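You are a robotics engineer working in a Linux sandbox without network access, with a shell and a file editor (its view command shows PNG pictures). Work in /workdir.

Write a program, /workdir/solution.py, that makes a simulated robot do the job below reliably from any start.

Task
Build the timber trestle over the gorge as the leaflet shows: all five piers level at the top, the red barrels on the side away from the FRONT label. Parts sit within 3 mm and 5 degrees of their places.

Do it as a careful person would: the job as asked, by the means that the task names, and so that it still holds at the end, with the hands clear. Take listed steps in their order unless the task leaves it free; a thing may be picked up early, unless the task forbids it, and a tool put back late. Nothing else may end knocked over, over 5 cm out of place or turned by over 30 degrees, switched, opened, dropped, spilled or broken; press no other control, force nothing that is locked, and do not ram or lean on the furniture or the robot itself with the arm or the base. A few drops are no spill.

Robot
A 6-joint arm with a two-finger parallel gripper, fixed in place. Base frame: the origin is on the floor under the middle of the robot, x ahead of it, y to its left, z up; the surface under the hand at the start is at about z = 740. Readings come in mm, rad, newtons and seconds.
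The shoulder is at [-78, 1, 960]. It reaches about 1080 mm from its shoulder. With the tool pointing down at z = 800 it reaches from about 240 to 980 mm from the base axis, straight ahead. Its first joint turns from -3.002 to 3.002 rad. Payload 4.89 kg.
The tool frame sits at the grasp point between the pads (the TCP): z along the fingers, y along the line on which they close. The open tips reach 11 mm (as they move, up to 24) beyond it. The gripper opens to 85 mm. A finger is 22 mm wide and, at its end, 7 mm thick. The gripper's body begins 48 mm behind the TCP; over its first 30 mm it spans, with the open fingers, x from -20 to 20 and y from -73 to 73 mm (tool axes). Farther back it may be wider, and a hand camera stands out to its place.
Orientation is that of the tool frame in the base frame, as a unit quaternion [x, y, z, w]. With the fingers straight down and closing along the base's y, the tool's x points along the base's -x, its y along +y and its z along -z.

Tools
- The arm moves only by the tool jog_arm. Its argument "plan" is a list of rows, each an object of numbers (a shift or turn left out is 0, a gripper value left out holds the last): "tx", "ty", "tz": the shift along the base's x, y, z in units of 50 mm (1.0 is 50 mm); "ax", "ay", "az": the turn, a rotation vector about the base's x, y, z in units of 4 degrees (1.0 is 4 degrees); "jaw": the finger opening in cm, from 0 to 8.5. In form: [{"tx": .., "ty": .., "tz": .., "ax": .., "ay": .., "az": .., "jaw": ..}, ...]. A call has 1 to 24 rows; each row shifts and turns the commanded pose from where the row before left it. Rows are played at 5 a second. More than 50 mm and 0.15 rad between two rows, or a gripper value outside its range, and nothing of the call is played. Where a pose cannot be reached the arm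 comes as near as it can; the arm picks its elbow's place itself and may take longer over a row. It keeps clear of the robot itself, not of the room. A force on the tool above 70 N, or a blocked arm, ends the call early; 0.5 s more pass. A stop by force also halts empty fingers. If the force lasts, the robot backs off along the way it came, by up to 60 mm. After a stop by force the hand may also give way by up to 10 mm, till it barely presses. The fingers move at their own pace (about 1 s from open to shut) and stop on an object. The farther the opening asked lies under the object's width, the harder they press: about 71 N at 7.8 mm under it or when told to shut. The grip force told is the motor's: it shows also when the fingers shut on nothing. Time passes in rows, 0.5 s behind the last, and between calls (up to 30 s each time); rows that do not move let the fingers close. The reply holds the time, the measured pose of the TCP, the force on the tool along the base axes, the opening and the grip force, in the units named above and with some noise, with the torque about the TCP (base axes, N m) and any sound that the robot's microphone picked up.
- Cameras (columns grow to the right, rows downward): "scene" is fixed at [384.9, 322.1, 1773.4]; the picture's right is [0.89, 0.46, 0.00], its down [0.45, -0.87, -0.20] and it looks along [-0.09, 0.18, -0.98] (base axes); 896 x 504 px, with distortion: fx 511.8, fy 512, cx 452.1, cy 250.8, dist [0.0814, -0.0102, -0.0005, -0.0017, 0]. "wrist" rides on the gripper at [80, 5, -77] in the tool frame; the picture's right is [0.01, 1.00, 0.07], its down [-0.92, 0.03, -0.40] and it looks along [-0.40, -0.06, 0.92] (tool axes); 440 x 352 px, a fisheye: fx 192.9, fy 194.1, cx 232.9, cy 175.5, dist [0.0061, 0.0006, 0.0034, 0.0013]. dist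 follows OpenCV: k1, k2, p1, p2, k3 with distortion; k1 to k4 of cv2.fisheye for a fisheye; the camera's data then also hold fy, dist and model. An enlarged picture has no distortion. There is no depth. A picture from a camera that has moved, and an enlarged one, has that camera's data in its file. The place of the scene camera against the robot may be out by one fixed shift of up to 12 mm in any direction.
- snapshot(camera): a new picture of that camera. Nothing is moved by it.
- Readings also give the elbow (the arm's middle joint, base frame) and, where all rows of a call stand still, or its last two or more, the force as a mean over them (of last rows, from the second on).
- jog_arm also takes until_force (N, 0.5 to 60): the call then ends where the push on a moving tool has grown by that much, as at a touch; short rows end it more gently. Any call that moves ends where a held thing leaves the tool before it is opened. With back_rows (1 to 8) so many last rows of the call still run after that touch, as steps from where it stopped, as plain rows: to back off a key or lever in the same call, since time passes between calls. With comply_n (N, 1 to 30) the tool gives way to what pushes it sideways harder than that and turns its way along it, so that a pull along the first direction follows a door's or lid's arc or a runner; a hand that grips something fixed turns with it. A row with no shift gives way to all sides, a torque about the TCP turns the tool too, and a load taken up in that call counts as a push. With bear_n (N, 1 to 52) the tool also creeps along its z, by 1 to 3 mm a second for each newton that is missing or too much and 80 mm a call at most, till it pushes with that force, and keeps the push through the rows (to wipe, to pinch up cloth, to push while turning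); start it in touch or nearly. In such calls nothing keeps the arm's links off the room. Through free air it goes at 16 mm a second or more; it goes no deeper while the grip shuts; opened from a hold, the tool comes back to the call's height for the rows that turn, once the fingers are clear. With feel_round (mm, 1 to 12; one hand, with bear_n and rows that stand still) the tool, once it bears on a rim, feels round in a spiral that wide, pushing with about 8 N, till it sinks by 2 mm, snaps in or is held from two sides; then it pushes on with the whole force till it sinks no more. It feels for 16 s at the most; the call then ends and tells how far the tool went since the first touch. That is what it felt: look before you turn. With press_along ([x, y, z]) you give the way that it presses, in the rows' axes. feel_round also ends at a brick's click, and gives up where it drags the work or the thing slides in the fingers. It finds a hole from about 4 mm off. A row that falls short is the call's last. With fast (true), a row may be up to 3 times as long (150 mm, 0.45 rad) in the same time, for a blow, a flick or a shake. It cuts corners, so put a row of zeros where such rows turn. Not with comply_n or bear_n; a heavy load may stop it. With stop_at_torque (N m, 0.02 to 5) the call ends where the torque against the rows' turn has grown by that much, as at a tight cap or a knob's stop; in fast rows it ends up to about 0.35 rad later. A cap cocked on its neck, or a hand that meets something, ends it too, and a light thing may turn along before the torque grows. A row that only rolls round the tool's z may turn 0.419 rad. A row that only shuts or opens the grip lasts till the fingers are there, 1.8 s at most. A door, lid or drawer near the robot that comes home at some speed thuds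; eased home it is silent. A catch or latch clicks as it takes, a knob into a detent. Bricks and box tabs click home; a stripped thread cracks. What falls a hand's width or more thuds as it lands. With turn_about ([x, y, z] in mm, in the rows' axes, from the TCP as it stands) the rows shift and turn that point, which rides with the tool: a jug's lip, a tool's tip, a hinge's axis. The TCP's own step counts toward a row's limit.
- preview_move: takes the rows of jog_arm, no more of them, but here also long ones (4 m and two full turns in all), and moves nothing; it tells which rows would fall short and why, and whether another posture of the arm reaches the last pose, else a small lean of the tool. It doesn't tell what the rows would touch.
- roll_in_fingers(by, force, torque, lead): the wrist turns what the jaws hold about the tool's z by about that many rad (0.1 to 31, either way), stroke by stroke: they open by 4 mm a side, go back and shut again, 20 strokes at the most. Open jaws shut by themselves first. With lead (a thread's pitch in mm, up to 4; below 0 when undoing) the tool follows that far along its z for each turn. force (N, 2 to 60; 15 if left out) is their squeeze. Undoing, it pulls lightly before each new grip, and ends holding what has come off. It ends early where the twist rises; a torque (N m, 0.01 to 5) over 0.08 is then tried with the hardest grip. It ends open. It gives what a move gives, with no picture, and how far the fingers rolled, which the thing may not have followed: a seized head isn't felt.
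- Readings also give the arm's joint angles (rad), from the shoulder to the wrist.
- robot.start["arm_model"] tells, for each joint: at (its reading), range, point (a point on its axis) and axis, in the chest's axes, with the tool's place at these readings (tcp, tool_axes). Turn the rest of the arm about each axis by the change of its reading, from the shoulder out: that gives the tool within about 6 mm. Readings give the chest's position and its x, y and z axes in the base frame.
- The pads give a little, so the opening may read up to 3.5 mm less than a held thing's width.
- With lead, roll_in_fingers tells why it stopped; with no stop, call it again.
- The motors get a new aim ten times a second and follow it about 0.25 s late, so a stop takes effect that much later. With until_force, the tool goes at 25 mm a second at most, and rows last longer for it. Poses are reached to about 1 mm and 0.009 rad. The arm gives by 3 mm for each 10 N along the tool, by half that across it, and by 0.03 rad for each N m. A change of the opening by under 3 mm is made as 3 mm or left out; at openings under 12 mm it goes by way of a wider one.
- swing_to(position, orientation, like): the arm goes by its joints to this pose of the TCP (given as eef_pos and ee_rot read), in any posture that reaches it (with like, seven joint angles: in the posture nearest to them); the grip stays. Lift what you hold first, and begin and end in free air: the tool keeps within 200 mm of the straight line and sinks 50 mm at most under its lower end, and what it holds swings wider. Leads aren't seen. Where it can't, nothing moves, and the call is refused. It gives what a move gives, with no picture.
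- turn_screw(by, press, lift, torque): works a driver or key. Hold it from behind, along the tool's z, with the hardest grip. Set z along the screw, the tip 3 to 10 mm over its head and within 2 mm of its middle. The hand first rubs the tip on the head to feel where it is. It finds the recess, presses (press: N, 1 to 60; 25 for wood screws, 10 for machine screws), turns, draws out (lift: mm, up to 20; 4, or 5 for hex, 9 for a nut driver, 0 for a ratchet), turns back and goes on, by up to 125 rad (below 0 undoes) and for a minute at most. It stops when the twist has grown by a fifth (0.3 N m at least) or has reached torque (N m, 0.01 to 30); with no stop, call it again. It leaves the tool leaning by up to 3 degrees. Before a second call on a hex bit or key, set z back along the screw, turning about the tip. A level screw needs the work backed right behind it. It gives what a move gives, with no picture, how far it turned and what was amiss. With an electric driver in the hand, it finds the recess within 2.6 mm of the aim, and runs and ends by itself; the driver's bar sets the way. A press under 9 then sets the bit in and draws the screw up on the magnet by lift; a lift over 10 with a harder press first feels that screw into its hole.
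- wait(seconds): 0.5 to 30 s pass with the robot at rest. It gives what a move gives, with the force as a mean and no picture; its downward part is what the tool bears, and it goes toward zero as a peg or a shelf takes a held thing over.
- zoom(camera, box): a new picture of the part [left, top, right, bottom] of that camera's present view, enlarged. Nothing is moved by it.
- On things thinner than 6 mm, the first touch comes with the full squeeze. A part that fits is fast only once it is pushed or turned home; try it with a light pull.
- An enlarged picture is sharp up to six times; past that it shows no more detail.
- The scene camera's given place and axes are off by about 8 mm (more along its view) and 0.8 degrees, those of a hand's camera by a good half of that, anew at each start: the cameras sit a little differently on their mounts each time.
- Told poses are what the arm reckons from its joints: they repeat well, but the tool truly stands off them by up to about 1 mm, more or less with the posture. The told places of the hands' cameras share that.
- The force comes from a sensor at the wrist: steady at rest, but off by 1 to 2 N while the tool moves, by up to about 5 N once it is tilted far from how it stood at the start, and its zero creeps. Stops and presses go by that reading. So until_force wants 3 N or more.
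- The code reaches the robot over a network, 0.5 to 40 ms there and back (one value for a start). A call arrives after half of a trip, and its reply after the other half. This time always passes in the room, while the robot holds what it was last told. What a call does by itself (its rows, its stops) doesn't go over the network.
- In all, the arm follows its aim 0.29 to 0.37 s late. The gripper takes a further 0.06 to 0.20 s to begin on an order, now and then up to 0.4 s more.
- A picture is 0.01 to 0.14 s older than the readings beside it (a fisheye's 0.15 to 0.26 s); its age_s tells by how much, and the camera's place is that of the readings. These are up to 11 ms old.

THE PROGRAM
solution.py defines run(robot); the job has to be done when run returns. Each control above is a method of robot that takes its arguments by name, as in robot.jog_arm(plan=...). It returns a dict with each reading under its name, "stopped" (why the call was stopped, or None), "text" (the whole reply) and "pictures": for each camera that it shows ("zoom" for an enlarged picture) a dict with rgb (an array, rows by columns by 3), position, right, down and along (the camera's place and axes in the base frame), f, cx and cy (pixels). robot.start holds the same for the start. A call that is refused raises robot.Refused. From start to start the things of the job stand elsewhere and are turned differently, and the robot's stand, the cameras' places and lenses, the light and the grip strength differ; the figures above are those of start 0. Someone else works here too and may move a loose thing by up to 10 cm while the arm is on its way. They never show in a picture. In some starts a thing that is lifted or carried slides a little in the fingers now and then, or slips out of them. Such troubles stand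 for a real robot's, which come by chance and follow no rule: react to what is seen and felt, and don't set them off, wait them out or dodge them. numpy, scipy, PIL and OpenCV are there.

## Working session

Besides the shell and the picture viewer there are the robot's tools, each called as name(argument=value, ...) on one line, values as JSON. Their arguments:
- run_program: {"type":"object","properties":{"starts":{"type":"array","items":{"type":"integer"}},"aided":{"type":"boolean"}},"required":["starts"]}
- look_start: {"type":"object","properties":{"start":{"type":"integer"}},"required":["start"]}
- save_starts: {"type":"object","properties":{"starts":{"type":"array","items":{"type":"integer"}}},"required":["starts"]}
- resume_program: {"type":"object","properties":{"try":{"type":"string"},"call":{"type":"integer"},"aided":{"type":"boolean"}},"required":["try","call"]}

Start 0 reads:
time_s: 0.0
eef_pos: [-69.0, 593.3, 1082.2]
ee_rot: [0.0, 1.0, 0.0, 0.0]
force: [0.0, 0.0, 0.0]
ft_torque: [0.0, 0.0, 0.0]
gripper_width: 85.3
finger_force: 0.0
joint angles: [1.562, 0.244, 0.0, 1.449, 1.695, 1.571, 1.562]
elbow: [53.8, 103.0, 1371.9]
chest position: [-0.0, 0.1, 960.1]
chest axes: [[1.0, -0.0002, 0.0], [0.0002, 1.0, 0.0], [0.0, 0.0, 1.0]]
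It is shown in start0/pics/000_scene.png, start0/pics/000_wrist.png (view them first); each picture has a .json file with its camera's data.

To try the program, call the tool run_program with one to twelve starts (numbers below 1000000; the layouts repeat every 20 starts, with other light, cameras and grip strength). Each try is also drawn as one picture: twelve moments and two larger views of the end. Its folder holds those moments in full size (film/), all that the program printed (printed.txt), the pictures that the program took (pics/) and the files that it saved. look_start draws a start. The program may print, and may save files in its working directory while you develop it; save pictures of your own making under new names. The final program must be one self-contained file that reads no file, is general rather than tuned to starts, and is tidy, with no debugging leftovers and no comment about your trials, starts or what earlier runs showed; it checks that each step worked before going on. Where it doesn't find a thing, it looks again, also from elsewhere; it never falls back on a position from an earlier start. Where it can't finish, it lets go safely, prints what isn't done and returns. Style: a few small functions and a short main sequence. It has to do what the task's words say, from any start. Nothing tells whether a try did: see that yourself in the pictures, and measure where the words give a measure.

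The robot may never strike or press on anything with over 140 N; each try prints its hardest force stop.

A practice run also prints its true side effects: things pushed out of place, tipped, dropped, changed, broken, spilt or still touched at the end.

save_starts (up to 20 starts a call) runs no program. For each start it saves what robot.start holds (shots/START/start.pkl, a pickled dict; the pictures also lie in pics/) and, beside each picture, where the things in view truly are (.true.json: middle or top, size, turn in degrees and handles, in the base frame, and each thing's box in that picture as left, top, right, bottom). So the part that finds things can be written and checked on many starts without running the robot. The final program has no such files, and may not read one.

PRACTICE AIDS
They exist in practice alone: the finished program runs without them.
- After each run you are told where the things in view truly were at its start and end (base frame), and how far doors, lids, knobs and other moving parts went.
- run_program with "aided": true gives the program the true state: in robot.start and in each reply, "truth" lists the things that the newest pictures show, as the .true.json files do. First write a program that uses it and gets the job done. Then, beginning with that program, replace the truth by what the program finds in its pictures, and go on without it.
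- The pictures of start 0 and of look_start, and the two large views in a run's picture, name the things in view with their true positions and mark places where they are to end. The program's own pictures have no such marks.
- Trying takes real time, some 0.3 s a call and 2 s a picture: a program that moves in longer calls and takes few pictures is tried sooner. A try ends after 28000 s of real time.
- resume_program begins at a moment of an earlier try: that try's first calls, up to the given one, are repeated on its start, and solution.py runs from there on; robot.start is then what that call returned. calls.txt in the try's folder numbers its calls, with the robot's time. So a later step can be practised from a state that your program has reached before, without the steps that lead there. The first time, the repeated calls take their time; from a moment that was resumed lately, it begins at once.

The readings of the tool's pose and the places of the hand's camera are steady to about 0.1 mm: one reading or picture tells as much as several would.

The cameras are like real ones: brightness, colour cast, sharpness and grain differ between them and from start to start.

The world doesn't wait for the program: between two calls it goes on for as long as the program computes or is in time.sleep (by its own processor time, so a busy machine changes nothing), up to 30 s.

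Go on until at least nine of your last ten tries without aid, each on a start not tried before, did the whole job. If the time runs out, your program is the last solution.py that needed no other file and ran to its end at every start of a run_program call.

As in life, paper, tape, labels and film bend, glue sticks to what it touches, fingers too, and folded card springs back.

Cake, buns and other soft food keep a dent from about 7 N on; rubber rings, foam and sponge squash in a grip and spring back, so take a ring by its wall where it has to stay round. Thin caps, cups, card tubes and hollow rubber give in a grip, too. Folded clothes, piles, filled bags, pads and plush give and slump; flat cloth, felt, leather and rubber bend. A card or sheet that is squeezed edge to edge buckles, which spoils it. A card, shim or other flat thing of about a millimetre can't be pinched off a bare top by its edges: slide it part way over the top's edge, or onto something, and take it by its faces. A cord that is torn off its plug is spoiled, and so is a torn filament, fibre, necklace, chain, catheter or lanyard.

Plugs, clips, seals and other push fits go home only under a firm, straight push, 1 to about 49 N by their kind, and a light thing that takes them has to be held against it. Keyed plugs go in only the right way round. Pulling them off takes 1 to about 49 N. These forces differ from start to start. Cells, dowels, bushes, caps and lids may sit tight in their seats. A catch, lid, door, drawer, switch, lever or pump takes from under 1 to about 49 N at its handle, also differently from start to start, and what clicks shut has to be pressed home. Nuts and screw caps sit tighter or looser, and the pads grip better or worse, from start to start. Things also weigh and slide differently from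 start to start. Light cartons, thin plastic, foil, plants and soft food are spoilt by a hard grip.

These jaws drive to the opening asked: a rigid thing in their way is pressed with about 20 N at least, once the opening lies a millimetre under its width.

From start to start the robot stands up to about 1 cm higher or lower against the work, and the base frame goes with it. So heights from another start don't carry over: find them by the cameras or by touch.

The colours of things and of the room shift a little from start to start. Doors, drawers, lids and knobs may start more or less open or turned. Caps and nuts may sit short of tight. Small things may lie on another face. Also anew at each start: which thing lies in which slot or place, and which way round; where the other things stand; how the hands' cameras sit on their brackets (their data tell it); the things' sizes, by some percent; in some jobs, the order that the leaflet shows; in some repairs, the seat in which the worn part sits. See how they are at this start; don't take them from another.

```bash
cd /workdir; ls -laR . | head -50; cat start0/pics/*.json
```

```text
.:
total 16
drwxr-xr-x  4 agent agent 4096 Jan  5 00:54 .
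drwxr-xr-x 22 root  root  4096 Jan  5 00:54 ..
drwxr-xr-x  2 agent agent 4096 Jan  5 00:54 pics
drwxr-xr-x  3 agent agent 4096 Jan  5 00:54 start0

./pics:
total 8
drwxr-xr-x 2 agent agent 4096 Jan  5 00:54 .
drwxr-xr-x 4 agent agent 4096 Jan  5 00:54 ..

./start0:
total 12
drwxr-xr-x 3 agent agent 4096 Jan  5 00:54 .
drwxr-xr-x 4 agent agent 4096 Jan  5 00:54 ..
drwxr-xr-x 2 agent agent 4096 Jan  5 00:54 pics

./start0/pics:
total 796
drwxr-xr-x 2 agent agent   4096 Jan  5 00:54 .
drwxr-xr-x 3 agent agent   4096 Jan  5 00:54 ..
-rw-r--r-- 1 agent agent    274 Jan  1  1970 000_scene.json
-rw-r--r-- 1 agent agent 548725 Jan  1  1970 000_scene.png
-rw-r--r-- 1 agent agent    274 Jan  1  1970 000_wrist.json
-rw-r--r-- 1 agent agent 249751 Jan  1  1970 000_wrist.png
{"position": [384.9, 322.1, 1773.4], "right": [0.8893, 0.4573, 0.0], "down": [0.4477, -0.8706, -0.2041], "along": [-0.0933, 0.1815, -0.9789], "f": 511.8, "cx": 452.1, "cy": 250.8, "fy": 512.0, "dist": [0.0814, -0.0102, -0.0005, -0.0017, 0], "model": "radial", "age_s": 0.04}{"position": [-149.0, 597.5, 1159.7], "right": [-0.0084, 0.9979, -0.0637], "down": [0.9181, 0.0329, 0.3949], "along": [0.3962, -0.0552, -0.9165], "f": 192.9, "cx": 232.9, "cy": 175.5, "fy": 194.1, "dist": [0.0061, 0.0006, 0.0034, 0.0013], "model": "fisheye", "age_s": 0.216}
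```

View /workdir/start0/pics/000_scene.png

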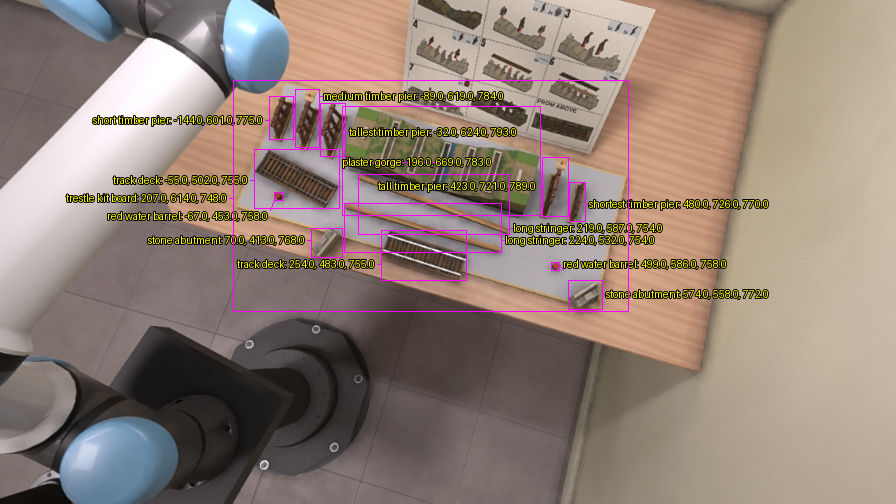

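View /workdir/start0/pics/000_wrist.png

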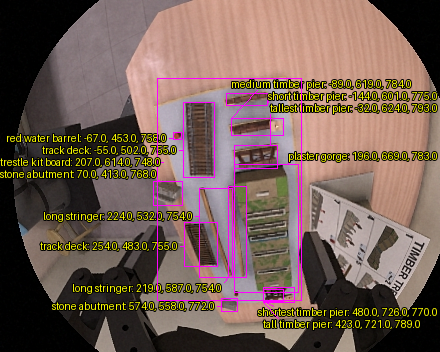

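save_starts(starts=[0,1,2,3,4,5,6,7,8,9,10,11,12,13,14,15,16,17,18,19])

```text
shots/0: start.pkl, pics/000_scene.true.json, pics/000_wrist.true.json
shots/1: start.pkl, pics/000_scene.true.json, pics/000_wrist.true.json
shots/2: start.pkl, pics/000_scene.true.json, pics/000_wrist.true.json
shots/3: start.pkl, pics/000_scene.true.json, pics/000_wrist.true.json
shots/4: start.pkl, pics/000_scene.true.json, pics/000_wrist.true.json
shots/5: start.pkl, pics/000_scene.true.json, pics/000_wrist.true.json
shots/6: start.pkl, pics/000_scene.true.json, pics/000_wrist.true.json
shots/7: start.pkl, pics/000_scene.true.json, pics/000_wrist.true.json
shots/8: start.pkl, pics/000_scene.true.json, pics/000_wrist.true.json
shots/9: start.pkl, pics/000_scene.true.json, pics/000_wrist.true.json
shots/10: start.pkl, pics/000_scene.true.json, pics/000_wrist.true.json
shots/11: start.pkl, pics/000_scene.true.json, pics/000_wrist.true.json
shots/12: start.pkl, pics/000_scene.true.json, pics/000_wrist.true.json
shots/13: start.pkl, pics/000_scene.true.json, pics/000_wrist.true.json
shots/14: start.pkl, pics/000_scene.true.json, pics/000_wrist.true.json
shots/15: start.pkl, pics/000_scene.true.json, pics/000_wrist.true.json
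shots/16: start.pkl, pics/000_scene.true.json, pics/000_wrist.true.json
shots/17: start.pkl, pics/000_scene.true.json, pics/000_wrist.true.json
shots/18: start.pkl, pics/000_scene.true.json, pics/000_wrist.true.json
shots/19: start.pkl, pics/000_scene.true.json, pics/000_wrist.true.json
```

```bash
cd /workdir; ls -R shots | head -30; cat shots/0/pics/*scene*.true.json; nproc; free -g; python3 -c "import cv2, scipy, numpy; print(cv2.__version__, scipy.__version__, numpy.__version__)"; pip list 2>/dev/null
```

```text
shots:
0
1
10
11
12
13
14
15
16
17
18
19
2
3
4
5
6
7
8
9

shots/0:
pics
start.pkl

shots/0/pics:
000_scene.json
000_scene.png
000_scene.true.json
{"time_s": 0.0, "things": [{"name": "shortest timber pier", "centre": [480.0, 726.0, 770.0], "size": [9.0, 79.0, 42.0], "yaw": -169.0, "tilt": 0, "foot_top_z": [749.0, 791.0], "box": [569, 182, 585, 221]}, {"name": "medium timber pier", "centre": [-89.0, 619.0, 784.0], "size": [19.0, 99.0, 70.0], "yaw": 11.0, "tilt": 0, "foot_top_z": [749.0, 819.0], "box": [295, 89, 319, 147]}, {"name": "tallest timber pier", "centre": [-32.0, 624.0, 793.0], "size": [9.0, 92.0, 88.0], "yaw": -169.0, "tilt": 0, "foot_top_z": [749.0, 836.0], "box": [320, 103, 345, 156]}, {"name": "tall timber pier", "centre": [423.0, 721.0, 789.0], "size": [19.0, 100.0, 82.0], "yaw": 11.0, "tilt": 0, "foot_top_z": [749.0, 830.0], "box": [542, 157, 568, 216]}, {"name": "short timber pier", "centre": [-144.0, 601.0, 775.0], "size": [9.0, 82.0, 54.0], "yaw": -169.0, "tilt": 0, "foot_top_z": [749.0, 802.0], "box": [269, 96, 293, 139]}, {"name": "stone abutment", "centre": [70.0, 413.0, 768.0], "size": [25.0, 55.0, 46.0], "yaw": -11.0, "tilt": 10, "foot_top_z": [740.0, 796.0], "box": [311, 228, 342, 257]}, {"name": "long stringer", "centre": [219.0, 587.0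, 754.0], "size": [329.0, 9.0, 11.0], "yaw": -173.0, "tilt": 0, "foot_top_z": [749.0, 760.0], "box": [358, 174, 509, 234]}, {"name": "track deck", "centre": [-55.0, 502.0, 755.0], "size": [164.0, 54.0, 13.0], "yaw": 180.0, "tilt": 0, "foot_top_z": [749.0, 761.0], "box": [254, 149, 339, 208]}, {"name": "red water barrel", "centre": [-67.0, 453.0, 758.0], "size": [14.0, 14.0, 18.0], "yaw": -132.0, "tilt": 0, "foot_top_z": [749.0, 767.0], "box": [274, 192, 283, 200]}, {"name": "stone abutment", "centre": [574.0, 558.0, 772.0], "size": [25.0, 55.0, 46.0], "yaw": 150.0, "tilt": 0, "foot_top_z": [749.0, 795.0], "box": [568, 280, 602, 309]}, {"name": "long stringer", "centre": [224.0, 532.0, 754.0], "size": [329.0, 9.0, 11.0], "yaw": -169.0, "tilt": 0, "foot_top_z": [749.0, 760.0], "box": [344, 203, 501, 252]}, {"name": "track deck", "centre": [254.0, 483.0, 755.0], "size": [164.0, 54.0, 13.0], "yaw": 10.0, "tilt": 0, "foot_top_z": [749.0, 761.0], "box": [381, 230, 466, 280]}, {"name": "red water barrel", "centre": [499.0, 586.0, 758.0], "size": [14.0, 14.0, 18.0], "yaw": -139.0, "tilt": 0, "foot_top_z": [749.0, 767.0], "box": [551, 262, 559, 270]}, {"name": "plaster gorge", "centre": [196.0, 669.0, 783.0], "size": [380.0, 110.0, 69.0], "yaw": 11.0, "tilt": 0, "foot_top_z": [749.0, 817.0], "box": [342, 106, 540, 215]}, {"name": "trestle kit board", "centre": [207.0, 614.0, 748.0], "size": [759.0, 294.0, 16.0], "yaw": 11.0, "tilt": 0, "foot_top_z": [740.0, 756.0], "box": [233, 80, 628, 311]}]}2
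               total        used        free      shared  buff/cache   available
Mem:               3           0           3           0           0           3
Swap:              0           0           0
4.12.0 1.16.1 2.3.5
```

```bash
cd /workdir; python3 - <<'E'
import json,pickle
for s in range(20):
    t=json.load(open(f'shots/{s}/pics/000_scene.true.json'))
    print('---',s, [k for k in t if k not in('time_s','things')])
    for x in t['things']:
        print('  ',x['name'].ljust(22),x['centre'],x['size'],x['yaw'],x['tilt'],x['foot_top_z'],{k:v for k,v in x.items() if k not in('name','centre','size','yaw','tilt','foot_top_z','box')})
    if s==5: break
d=pickle.load(open('shots/0/start.pkl','rb'))
for k,v in d.items():
    if k!='pictures': print(k,v)
for k,v in d['pictures'].items(): print(k,{a:(b if a!='rgb' else b.shape) for a,b in v.items()})
E
python3 -c "import torch" ; python3 -c "import numba"; python3 -c "import sklearn"; python3 -c "import matplotlib"; which gcc g++ cc; python3 --version
```

```text
--- 0 []
   shortest timber pier   [480.0, 726.0, 770.0] [9.0, 79.0, 42.0] -169.0 0 [749.0, 791.0] {}
   medium timber pier     [-89.0, 619.0, 784.0] [19.0, 99.0, 70.0] 11.0 0 [749.0, 819.0] {}
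   tallest timber pier    [-32.0, 624.0, 793.0] [9.0, 92.0, 88.0] -169.0 0 [749.0, 836.0] {}
   tall timber pier       [423.0, 721.0, 789.0] [19.0, 100.0, 82.0] 11.0 0 [749.0, 830.0] {}
   short timber pier      [-144.0, 601.0, 775.0] [9.0, 82.0, 54.0] -169.0 0 [749.0, 802.0] {}
   stone abutment         [70.0, 413.0, 768.0] [25.0, 55.0, 46.0] -11.0 10 [740.0, 796.0] {}
   long stringer          [219.0, 587.0, 754.0] [329.0, 9.0, 11.0] -173.0 0 [749.0, 760.0] {}
   track deck             [-55.0, 502.0, 755.0] [164.0, 54.0, 13.0] 180.0 0 [749.0, 761.0] {}
   red water barrel       [-67.0, 453.0, 758.0] [14.0, 14.0, 18.0] -132.0 0 [749.0, 767.0] {}
   stone abutment         [574.0, 558.0, 772.0] [25.0, 55.0, 46.0] 150.0 0 [749.0, 795.0] {}
   long stringer          [224.0, 532.0, 754.0] [329.0, 9.0, 11.0] -169.0 0 [749.0, 760.0] {}
   track deck             [254.0, 483.0, 755.0] [164.0, 54.0, 13.0] 10.0 0 [749.0, 761.0] {}
   red water barrel       [499.0, 586.0, 758.0] [14.0, 14.0, 18.0] -139.0 0 [749.0, 767.0] {}
   plaster gorge          [196.0, 669.0, 783.0] [380.0, 110.0, 69.0] 11.0 0 [749.0, 817.0] {}
   trestle kit board      [207.0, 614.0, 748.0] [759.0, 294.0, 16.0] 11.0 0 [740.0, 756.0] {}
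--- 1 []
   shortest timber pier   [650.0, 634.0, 763.0] [9.0, 82.0, 44.0] 170.0 0 [741.0, 785.0] {}
   medium timber pier     [60.0, 748.0, 778.0] [20.0, 103.0, 73.0] -10.0 0 [741.0, 814.0] {}
   tallest timber pier    [117.0, 731.0, 787.0] [9.0, 95.0, 91.0] 170.0 0 [741.0, 833.0] {}
   tall timber pier       [593.0, 651.0, 784.0] [20.0, 104.0, 85.0] -10.0 0 [741.0, 826.0] {}
   short timber pier      [0.0, 752.0, 769.0] [9.0, 85.0, 56.0] 170.0 0 [741.0, 797.0] {}
   stone abutment         [-53.0, 845.0, 745.0] [26.0, 57.0, 48.0] 162.0 90 [733.0, 758.0] {}
   long stringer          [136.0, 494.0, 739.0] [342.0, 10.0, 12.0] 167.0 0 [733.0, 744.0] {}
   track deck             [33.0, 644.0, 748.0] [171.0, 56.0, 13.0] 155.0 0 [741.0, 755.0] {}
   red water barrel       [17.0, 571.0, 751.0] [14.0, 14.0, 19.0] 105.0 0 [741.0, 760.0] {}
   stone abutment         [613.0, 428.0, 765.0] [26.0, 57.0, 48.0] -109.0 0 [741.0, 789.0] {}
   long stringer          [325.0, 553.0, 747.0] [342.0, 10.0, 12.0] -11.0 0 [741.0, 753.0] {}
   track deck             [623.0, 541.0, 748.0] [171.0, 56.0, 13.0] 18.0 0 [741.0, 755.0] {}
   red water barrel       [604.0, 483.0, 751.0] [14.0, 14.0, 19.0] 147.0 0 [741.0, 760.0] {}
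--- 2 []
   shortest timber pier   [683.0, 524.0, 768.0] [9.0, 80.0, 43.0] 166.0 0 [747.0, 790.0] {}
   medium timber pier     [118.0, 671.0, 783.0] [19.0, 100.0, 71.0] -14.0 0 [747.0, 818.0] {}
   tallest timber pier    [172.0, 651.0, 791.0] [9.0, 93.0, 89.0] 166.0 0 [747.0, 836.0] {}
   tall timber pier       [629.0, 544.0, 788.0] [19.0, 101.0, 82.0] -14.0 0 [747.0, 829.0] {}
   short timber pier      [61.0, 679.0, 774.0] [9.0, 83.0, 54.0] 166.0 0 [747.0, 801.0] {}
   stone abutment         [63.0, 470.0, 770.0] [25.0, 56.0, 46.0] -169.0 0 [747.0, 794.0] {}
   long stringer          [258.0, 425.0, 753.0] [332.0, 10.0, 11.0] 174.0 0 [747.0, 759.0] {}
   track deck             [98.0, 558.0, 754.0] [166.0, 55.0, 13.0] 149.0 0 [747.0, 760.0] {}
   red water barrel       [51.0, 515.0, 756.0] [14.0, 14.0, 18.0] -97.0 0 [747.0, 765.0] {}
   stone abutment         [607.0, 312.0, 767.0] [25.0, 56.0, 46.0] 19.0 11 [738.0, 796.0] {}
   long stringer          [354.0, 459.0, 753.0] [332.0, 10.0, 11.0] 164.0 0 [747.0, 759.0] {}
   track deck             [661.0, 423.0, 754.0] [166.0, 55.0, 13.0] 156.0 0 [747.0, 760.0] {}
   red water barrel       [712.0, 496.0, 756.0] [14.0, 14.0, 18.0] 92.0 0 [747.0, 765.0] {}
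--- 3 []
   shortest timber pier   [537.0, 728.0, 765.0] [9.0, 82.0, 44.0] -178.0 0 [743.0, 787.0] {}
   medium timber pier     [-63.0, 714.0, 780.0] [20.0, 102.0, 73.0] 2.0 0 [743.0, 816.0] {}
   tallest timber pier    [-4.0, 709.0, 789.0] [9.0, 95.0, 91.0] -178.0 0 [743.0, 834.0] {}
   tall timber pier       [478.0, 732.0, 786.0] [20.0, 104.0, 85.0] 2.0 0 [743.0, 828.0] {}
   short timber pier      [-122.0, 705.0, 771.0] [9.0, 85.0, 56.0] -178.0 0 [743.0, 799.0] {}
   stone abutment         [200.0, 535.0, 767.0] [26.0, 57.0, 48.0] 71.0 0 [743.0, 791.0] {}
   long stringer          [236.0, 604.0, 749.0] [341.0, 10.0, 12.0] -175.0 0 [743.0, 755.0] {}
   track deck             [-163.0, 536.0, 748.0] [170.0, 56.0, 13.0] 76.0 12 [730.0, 765.0] {}
   red water barrel       [-78.0, 546.0, 753.0] [14.0, 14.0, 19.0] 125.0 0 [743.0, 762.0] {}
   stone abutment         [416.0, 530.0, 767.0] [26.0, 57.0, 48.0] 66.0 0 [743.0, 791.0] {}
   long stringer          [242.0, 572.0, 749.0] [341.0, 10.0, 12.0] -178.0 0 [743.0, 755.0] {}
   track deck             [616.0, 679.0, 750.0] [170.0, 56.0, 13.0] 57.0 0 [743.0, 757.0] {}
   red water barrel       [500.0, 643.0, 753.0] [14.0, 14.0, 19.0] -70.0 0 [743.0, 762.0] {}
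--- 4 []
   shortest timber pier   [666.0, 599.0, 775.0] [9.0, 79.0, 42.0] 173.0 0 [754.0, 796.0] {}
   medium timber pier     [93.0, 677.0, 789.0] [19.0, 99.0, 70.0] -7.0 0 [754.0, 824.0] {}
   tallest timber pier    [149.0, 663.0, 798.0] [9.0, 92.0, 88.0] 173.0 0 [754.0, 842.0] {}
   tall timber pier       [610.0, 611.0, 795.0] [19.0, 100.0, 82.0] -7.0 0 [754.0, 836.0] {}
   short timber pier      [36.0, 677.0, 781.0] [9.0, 82.0, 54.0] 173.0 0 [754.0, 808.0] {}
   stone abutment         [44.0, 477.0, 777.0] [25.0, 55.0, 46.0] -94.0 0 [754.0, 800.0] {}
   long stringer          [458.0, 538.0, 760.0] [329.0, 9.0, 11.0] 0.0 0 [754.0, 766.0] {}
   track deck             [97.0, 559.0, 761.0] [164.0, 54.0, 13.0] -27.0 0 [754.0, 767.0] {}
   red water barrel       [46.0, 501.0, 763.0] [14.0, 14.0, 18.0] -104.0 0 [754.0, 772.0] {}
   stone abutment         [765.0, 497.0, 774.0] [25.0, 55.0, 46.0] -135.0 11 [746.0, 802.0] {}
   long stringer          [573.0, 394.0, 758.0] [329.0, 9.0, 11.0] 2.0 12 [745.0, 770.0] {}
   track deck             [769.0, 580.0, 759.0] [164.0, 54.0, 13.0] 0.0 5 [745.0, 774.0] {}
   red water barrel       [651.0, 461.0, 763.0] [14.0, 14.0, 18.0] -134.0 0 [754.0, 772.0] {}
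--- 5 []
   shortest timber pier   [668.0, 482.0, 777.0] [9.0, 80.0, 43.0] 172.0 0 [755.0, 798.0] {}
   medium timber pier     [87.0, 573.0, 791.0] [19.0, 100.0, 71.0] -8.0 0 [755.0, 827.0] {}
   tallest timber pier    [143.0, 558.0, 800.0] [9.0, 93.0, 89.0] 172.0 0 [755.0, 845.0] {}
   tall timber pier       [612.0, 496.0, 797.0] [19.0, 102.0, 83.0] -8.0 0 [755.0, 838.0] {}
   short timber pier      [29.0, 575.0, 783.0] [9.0, 84.0, 55.0] 172.0 0 [755.0, 810.0] {}
   stone abutment         [-16.0, 412.0, 779.0] [25.0, 56.0, 47.0] -43.0 0 [755.0, 802.0] {}
   long stringer          [596.0, 268.0, 752.0] [335.0, 10.0, 12.0] -7.0 0 [747.0, 758.0] {}
   track deck             [82.0, 471.0, 762.0] [167.0, 55.0, 13.0] 172.0 0 [755.0, 768.0] {}
   red water barrel       [36.0, 423.0, 765.0] [14.0, 14.0, 18.0] -32.0 0 [755.0, 774.0] {}
   stone abutment         [768.0, 373.0, 770.0] [25.0, 56.0, 47.0] 178.0 0 [747.0, 793.0] {}
   long stringer          [352.0, 379.0, 761.0] [335.0, 10.0, 12.0] -7.0 0 [755.0, 767.0] {}
   track deck             [627.0, 377.0, 762.0] [167.0, 55.0, 13.0] 171.0 0 [755.0, 768.0] {}
   red water barrel       [671.0, 321.0, 765.0] [14.0, 14.0, 18.0] 117.0 0 [755.0, 774.0] {}
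stopped None
text time_s: 0.0
eef_pos: [-69.0, 593.3, 1082.2]
ee_rot: [0.0, 1.0, 0.0, 0.0]
force: [0.0, 0.0, 0.0]
ft_torque: [0.0, 0.0, 0.0]
gripper_width: 85.3
finger_force: 0.0
joint angles: [1.562, 0.244, 0.0, 1.449, 1.695, 1.571, 1.562]
elbow: [53.8, 103.0, 1371.9]
chest position: [-0.0, 0.1, 960.1]
chest axes: [[1.0, -0.0002, 0.0], [0.0002, 1.0, 0.0], [0.0, 0.0, 1.0]]
time_s 0.0
eef_pos [-69.0, 593.3, 1082.2]
ee_rot [0.0, 1.0, 0.0, 0.0]
force [0.0, 0.0, 0.0]
ft_torque [0.0, 0.0, 0.0]
gripper_width 85.3
finger_force 0.0
joint angles [1.562, 0.244, 0.0, 1.449, 1.695, 1.571, 1.562]
elbow [53.8, 103.0, 1371.9]
chest position [-0.0, 0.1, 960.1]
chest axes [[1.0, -0.0002, 0.0], [0.0002, 1.0, 0.0], [0.0, 0.0, 1.0]]
arm_model {'at': [1.56277, 0.2447, 0.0, 1.44915, 1.69454, 1.57149, 1.56224], 'range': [[-2.96706, 2.96706], [-1.65806, 1.95477], [0.0, 0.0], [0.03491, 2.86234], [-1.15192, 4.76475], [-2.96706, 2.96706], [-3.05433, 3.05433]], 'point': [[60.0, 0.0, 0.0], [-78.0, 1.1, 0.0], [-78.0, 1.1, 0.0], [53.8, 103.0, 412.3], [56.9, 492.0, 364.2], [-70.1, 493.1, 364.2], [-69.2, 593.1, 264.3]], 'axis': [[0.0, 0.0, 1.0], [-1.0, 0.008, 0.0], [0.0, 0.0, 0.0], [-1.0, 0.008, 0.0], [1.0, -0.008, 0.0], [-0.008, -1.0, -0.0006], [0.0007, 0.0006, -1.0]], 'slides': [False, False, False, False, False, False, False], 'tcp': [-69.1, 593.2, 122.2], 'tool_axes': [[-1.0, -0.0005, -0.0007], [-0.0005, 1.0, 0.0006], [0.0007, 0.0006, -1.0]]}
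scene {'position': array([ 384.9,  322.1, 1773.4]), 'right': array([0.8893, 0.4573, 0.    ]), 'down': array([ 0.4477, -0.8706, -0.2041]), 'along': array([-0.0933,  0.1815, -0.9789]), 'f': 511.8, 'cx': 452.1, 'cy': 250.8, 'fy': 512.0, 'dist': array([ 0.0814, -0.0102, -0.0005, -0.0017,  0.    ]), 'model': 'radial', 'age_s': 0.04, 'rgb': (504, 896, 3)}
wrist {'position': array([-149. ,  597.5, 1159.7]), 'right': array([-0.0084,  0.9979, -0.0637]), 'down': array([0.9181, 0.0329, 0.3949]), 'along': array([ 0.3962, -0.0552, -0.9165]), 'f': 192.9, 'cx': 232.9, 'cy': 175.5, 'fy': 194.1, 'dist': array([0.0061, 0.0006, 0.0034, 0.0013]), 'model': 'fisheye', 'age_s': 0.216, 'rgb': (352, 440, 3)}
Python 3.13.15Traceback (most recent call last):
  File "<string>", line 1, in <module>
    import torch
ModuleNotFoundError: No module named 'torch'
Traceback (most recent call last):
  File "<string>", line 1, in <module>
    import numba
ModuleNotFoundError: No module named 'numba'
Traceback (most recent call last):
  File "<string>", line 1, in <module>
    import sklearn
ModuleNotFoundError: No module named 'sklearn'
Traceback (most recent call last):
  File "<string>", line 1, in <module>
    import matplotlib
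ModuleNotFoundError: No module named 'matplotlib'
which: no gcc in (/usr/local/sbin:/usr/local/bin:/usr/sbin:/usr/bin:/sbin:/bin)
which: no g++ in (/usr/local/sbin:/usr/local/bin:/usr/sbin:/usr/bin:/sbin:/bin)
which: no cc in (/usr/local/sbin:/usr/local/bin:/usr/sbin:/usr/bin:/sbin:/bin)
```

```bash
cd /workdir; mkdir -p v; python3 - <<'E'
import pickle,cv2,numpy as np
ims=[]
for s in range(20):
    d=pickle.load(open(f'shots/{s}/start.pkl','rb'))
    im=d['pictures']['scene']['rgb'][:,:,::-1].copy()
    cv2.putText(im,str(s),(10,30),0,1,(0,255,255),2)
    ims.append(im)
    print(s,d['eef_pos'],d['ee_rot'],d['pictures']['scene']['position'],d['pictures']['scene']['along'],d['pictures']['scene']['f'],im.shape,d['pictures']['wrist']['f'],d['pictures']['wrist']['rgb'].shape)
for k in range(2):
    m=np.vstack([np.hstack(ims[k*6+i*2:k*6+i*2+2]) for i in range(3)])
    cv2.imwrite(f'v/m{k}.png',m)
E
```

```text
0 [-69.0, 593.3, 1082.2] [0.0, 1.0, 0.0, 0.0] [ 384.9  322.1 1773.4] [-0.0933  0.1815 -0.9789] 511.8 (504, 896, 3) 192.9 (352, 440, 3)
1 [387.3, 258.2, 1010.6] [0.0, 1.0, 0.0, 0.0] [ 296.6  199.7 1783.4] [ 0.0417  0.3287 -0.9435] 604.6 (504, 896, 3) 210.1 (352, 440, 3)
2 [574.0, -35.9, 1049.5] [0.001, 1.0, 0.0, 0.0] [ 176.8  179.7 1819.3] [ 0.2641  0.2645 -0.9275] 641.8 (504, 896, 3) 206.9 (352, 440, 3)
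3 [372.7, 320.6, 1018.1] [0.0, 1.0, 0.0, -0.001] [ 338.4  386.7 1852.1] [-0.1198  0.2661 -0.9565] 682.3 (504, 896, 3) 189.9 (352, 440, 3)
4 [513.7, 340.0, 1110.2] [0.0, 1.0, 0.0, 0.001] [ 420.6  329.7 1813. ] [ 0.0161  0.2148 -0.9765] 662.2 (504, 896, 3) 208.3 (352, 440, 3)
5 [560.1, -24.3, 1098.9] [0.0, 1.0, -0.001, 0.001] [ 493.     2.6 1749.3] [-0.0712  0.4019 -0.9129] 606.6 (504, 896, 3) 199.5 (352, 440, 3)
6 [187.0, 491.0, 1053.7] [0.0, 1.0, 0.0, 0.001] [ 497.4  612.3 1777. ] [-0.295   0.0685 -0.9531] 519.1 (504, 896, 3) 197.6 (352, 440, 3)
7 [571.3, 259.4, 1018.0] [0.001, 1.0, 0.0, 0.0] [ 324.1  368.8 1847.3] [ 0.1693  0.1739 -0.9701] 668.9 (504, 896, 3) 186.7 (352, 440, 3)
8 [607.6, 145.6, 1068.6] [0.0, 1.0, 0.0, 0.0] [ 180.5  204.2 1839.6] [ 0.1496  0.3222 -0.9348] 703.0 (504, 896, 3) 210.1 (352, 440, 3)
9 [550.8, 100.7, 1031.7] [0.0, 1.0, 0.0, -0.001] [ 209.9  294.3 1838. ] [ 0.1072  0.1476 -0.9832] 503.0 (504, 896, 3) 194.7 (352, 440, 3)
10 [-36.0, 559.0, 1094.6] [0.0, 1.0, -0.001, -0.001] [ 505.3  512.6 1779.2] [-0.2088  0.1503 -0.9663] 420.9 (504, 896, 3) 199.3 (352, 440, 3)
11 [355.9, 422.4, 1048.5] [-0.001, 1.0, 0.0, 0.0] [ 322.9  278.1 1782.2] [-0.0986  0.337  -0.9363] 660.7 (504, 896, 3) 198.4 (352, 440, 3)
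12 [77.0, 620.1, 1019.3] [-0.001, 1.0, 0.0, 0.0] [ 517.3  153.4 1698.6] [-0.1091  0.3392 -0.9344] 667.2 (504, 896, 3) 201.0 (352, 440, 3)
13 [40.6, 459.8, 1088.4] [0.001, 1.0, 0.0, 0.0] [ 534.3  439.6 1814.2] [-0.2832  0.1532 -0.9467] 585.6 (504, 896, 3) 200.3 (352, 440, 3)
14 [207.9, 484.4, 1047.4] [-0.001, 1.0, -0.001, 0.0] [ 104.4  351.  1772.5] [ 0.1081  0.2097 -0.9718] 550.4 (504, 896, 3) 223.4 (352, 440, 3)
15 [488.7, 421.9, 1030.9] [0.0, 1.0, 0.0, 0.0] [ 325.9   93.7 2142.5] [ 0.0554  0.3196 -0.9459] 689.1 (504, 896, 3) 192.2 (352, 440, 3)
16 [411.3, 192.6, 1025.3] [0.0, 1.0, 0.0, 0.0] [ 443.   166.9 1784. ] [ 0.0552  0.3075 -0.9499] 675.6 (504, 896, 3) 214.4 (352, 440, 3)
17 [462.6, 223.4, 1093.5] [0.0, 1.0, 0.0, 0.002] [ 336.9  419.  1780.5] [ 0.0872  0.159  -0.9834] 646.4 (504, 896, 3) 196.0 (352, 440, 3)
18 [295.6, 485.2, 1118.5] [0.0, 1.0, 0.0, 0.0] [ 435.4  -64.5 1780.3] [-0.0056  0.3398 -0.9405] 560.7 (504, 896, 3) 194.9 (352, 440, 3)
19 [-87.4, 430.6, 1057.9] [0.001, 1.0, 0.0, 0.0] [ 376.6  543.7 1747.7] [-0.285   0.1008 -0.9532] 600.0 (504, 896, 3) 214.1 (352, 440, 3)
```

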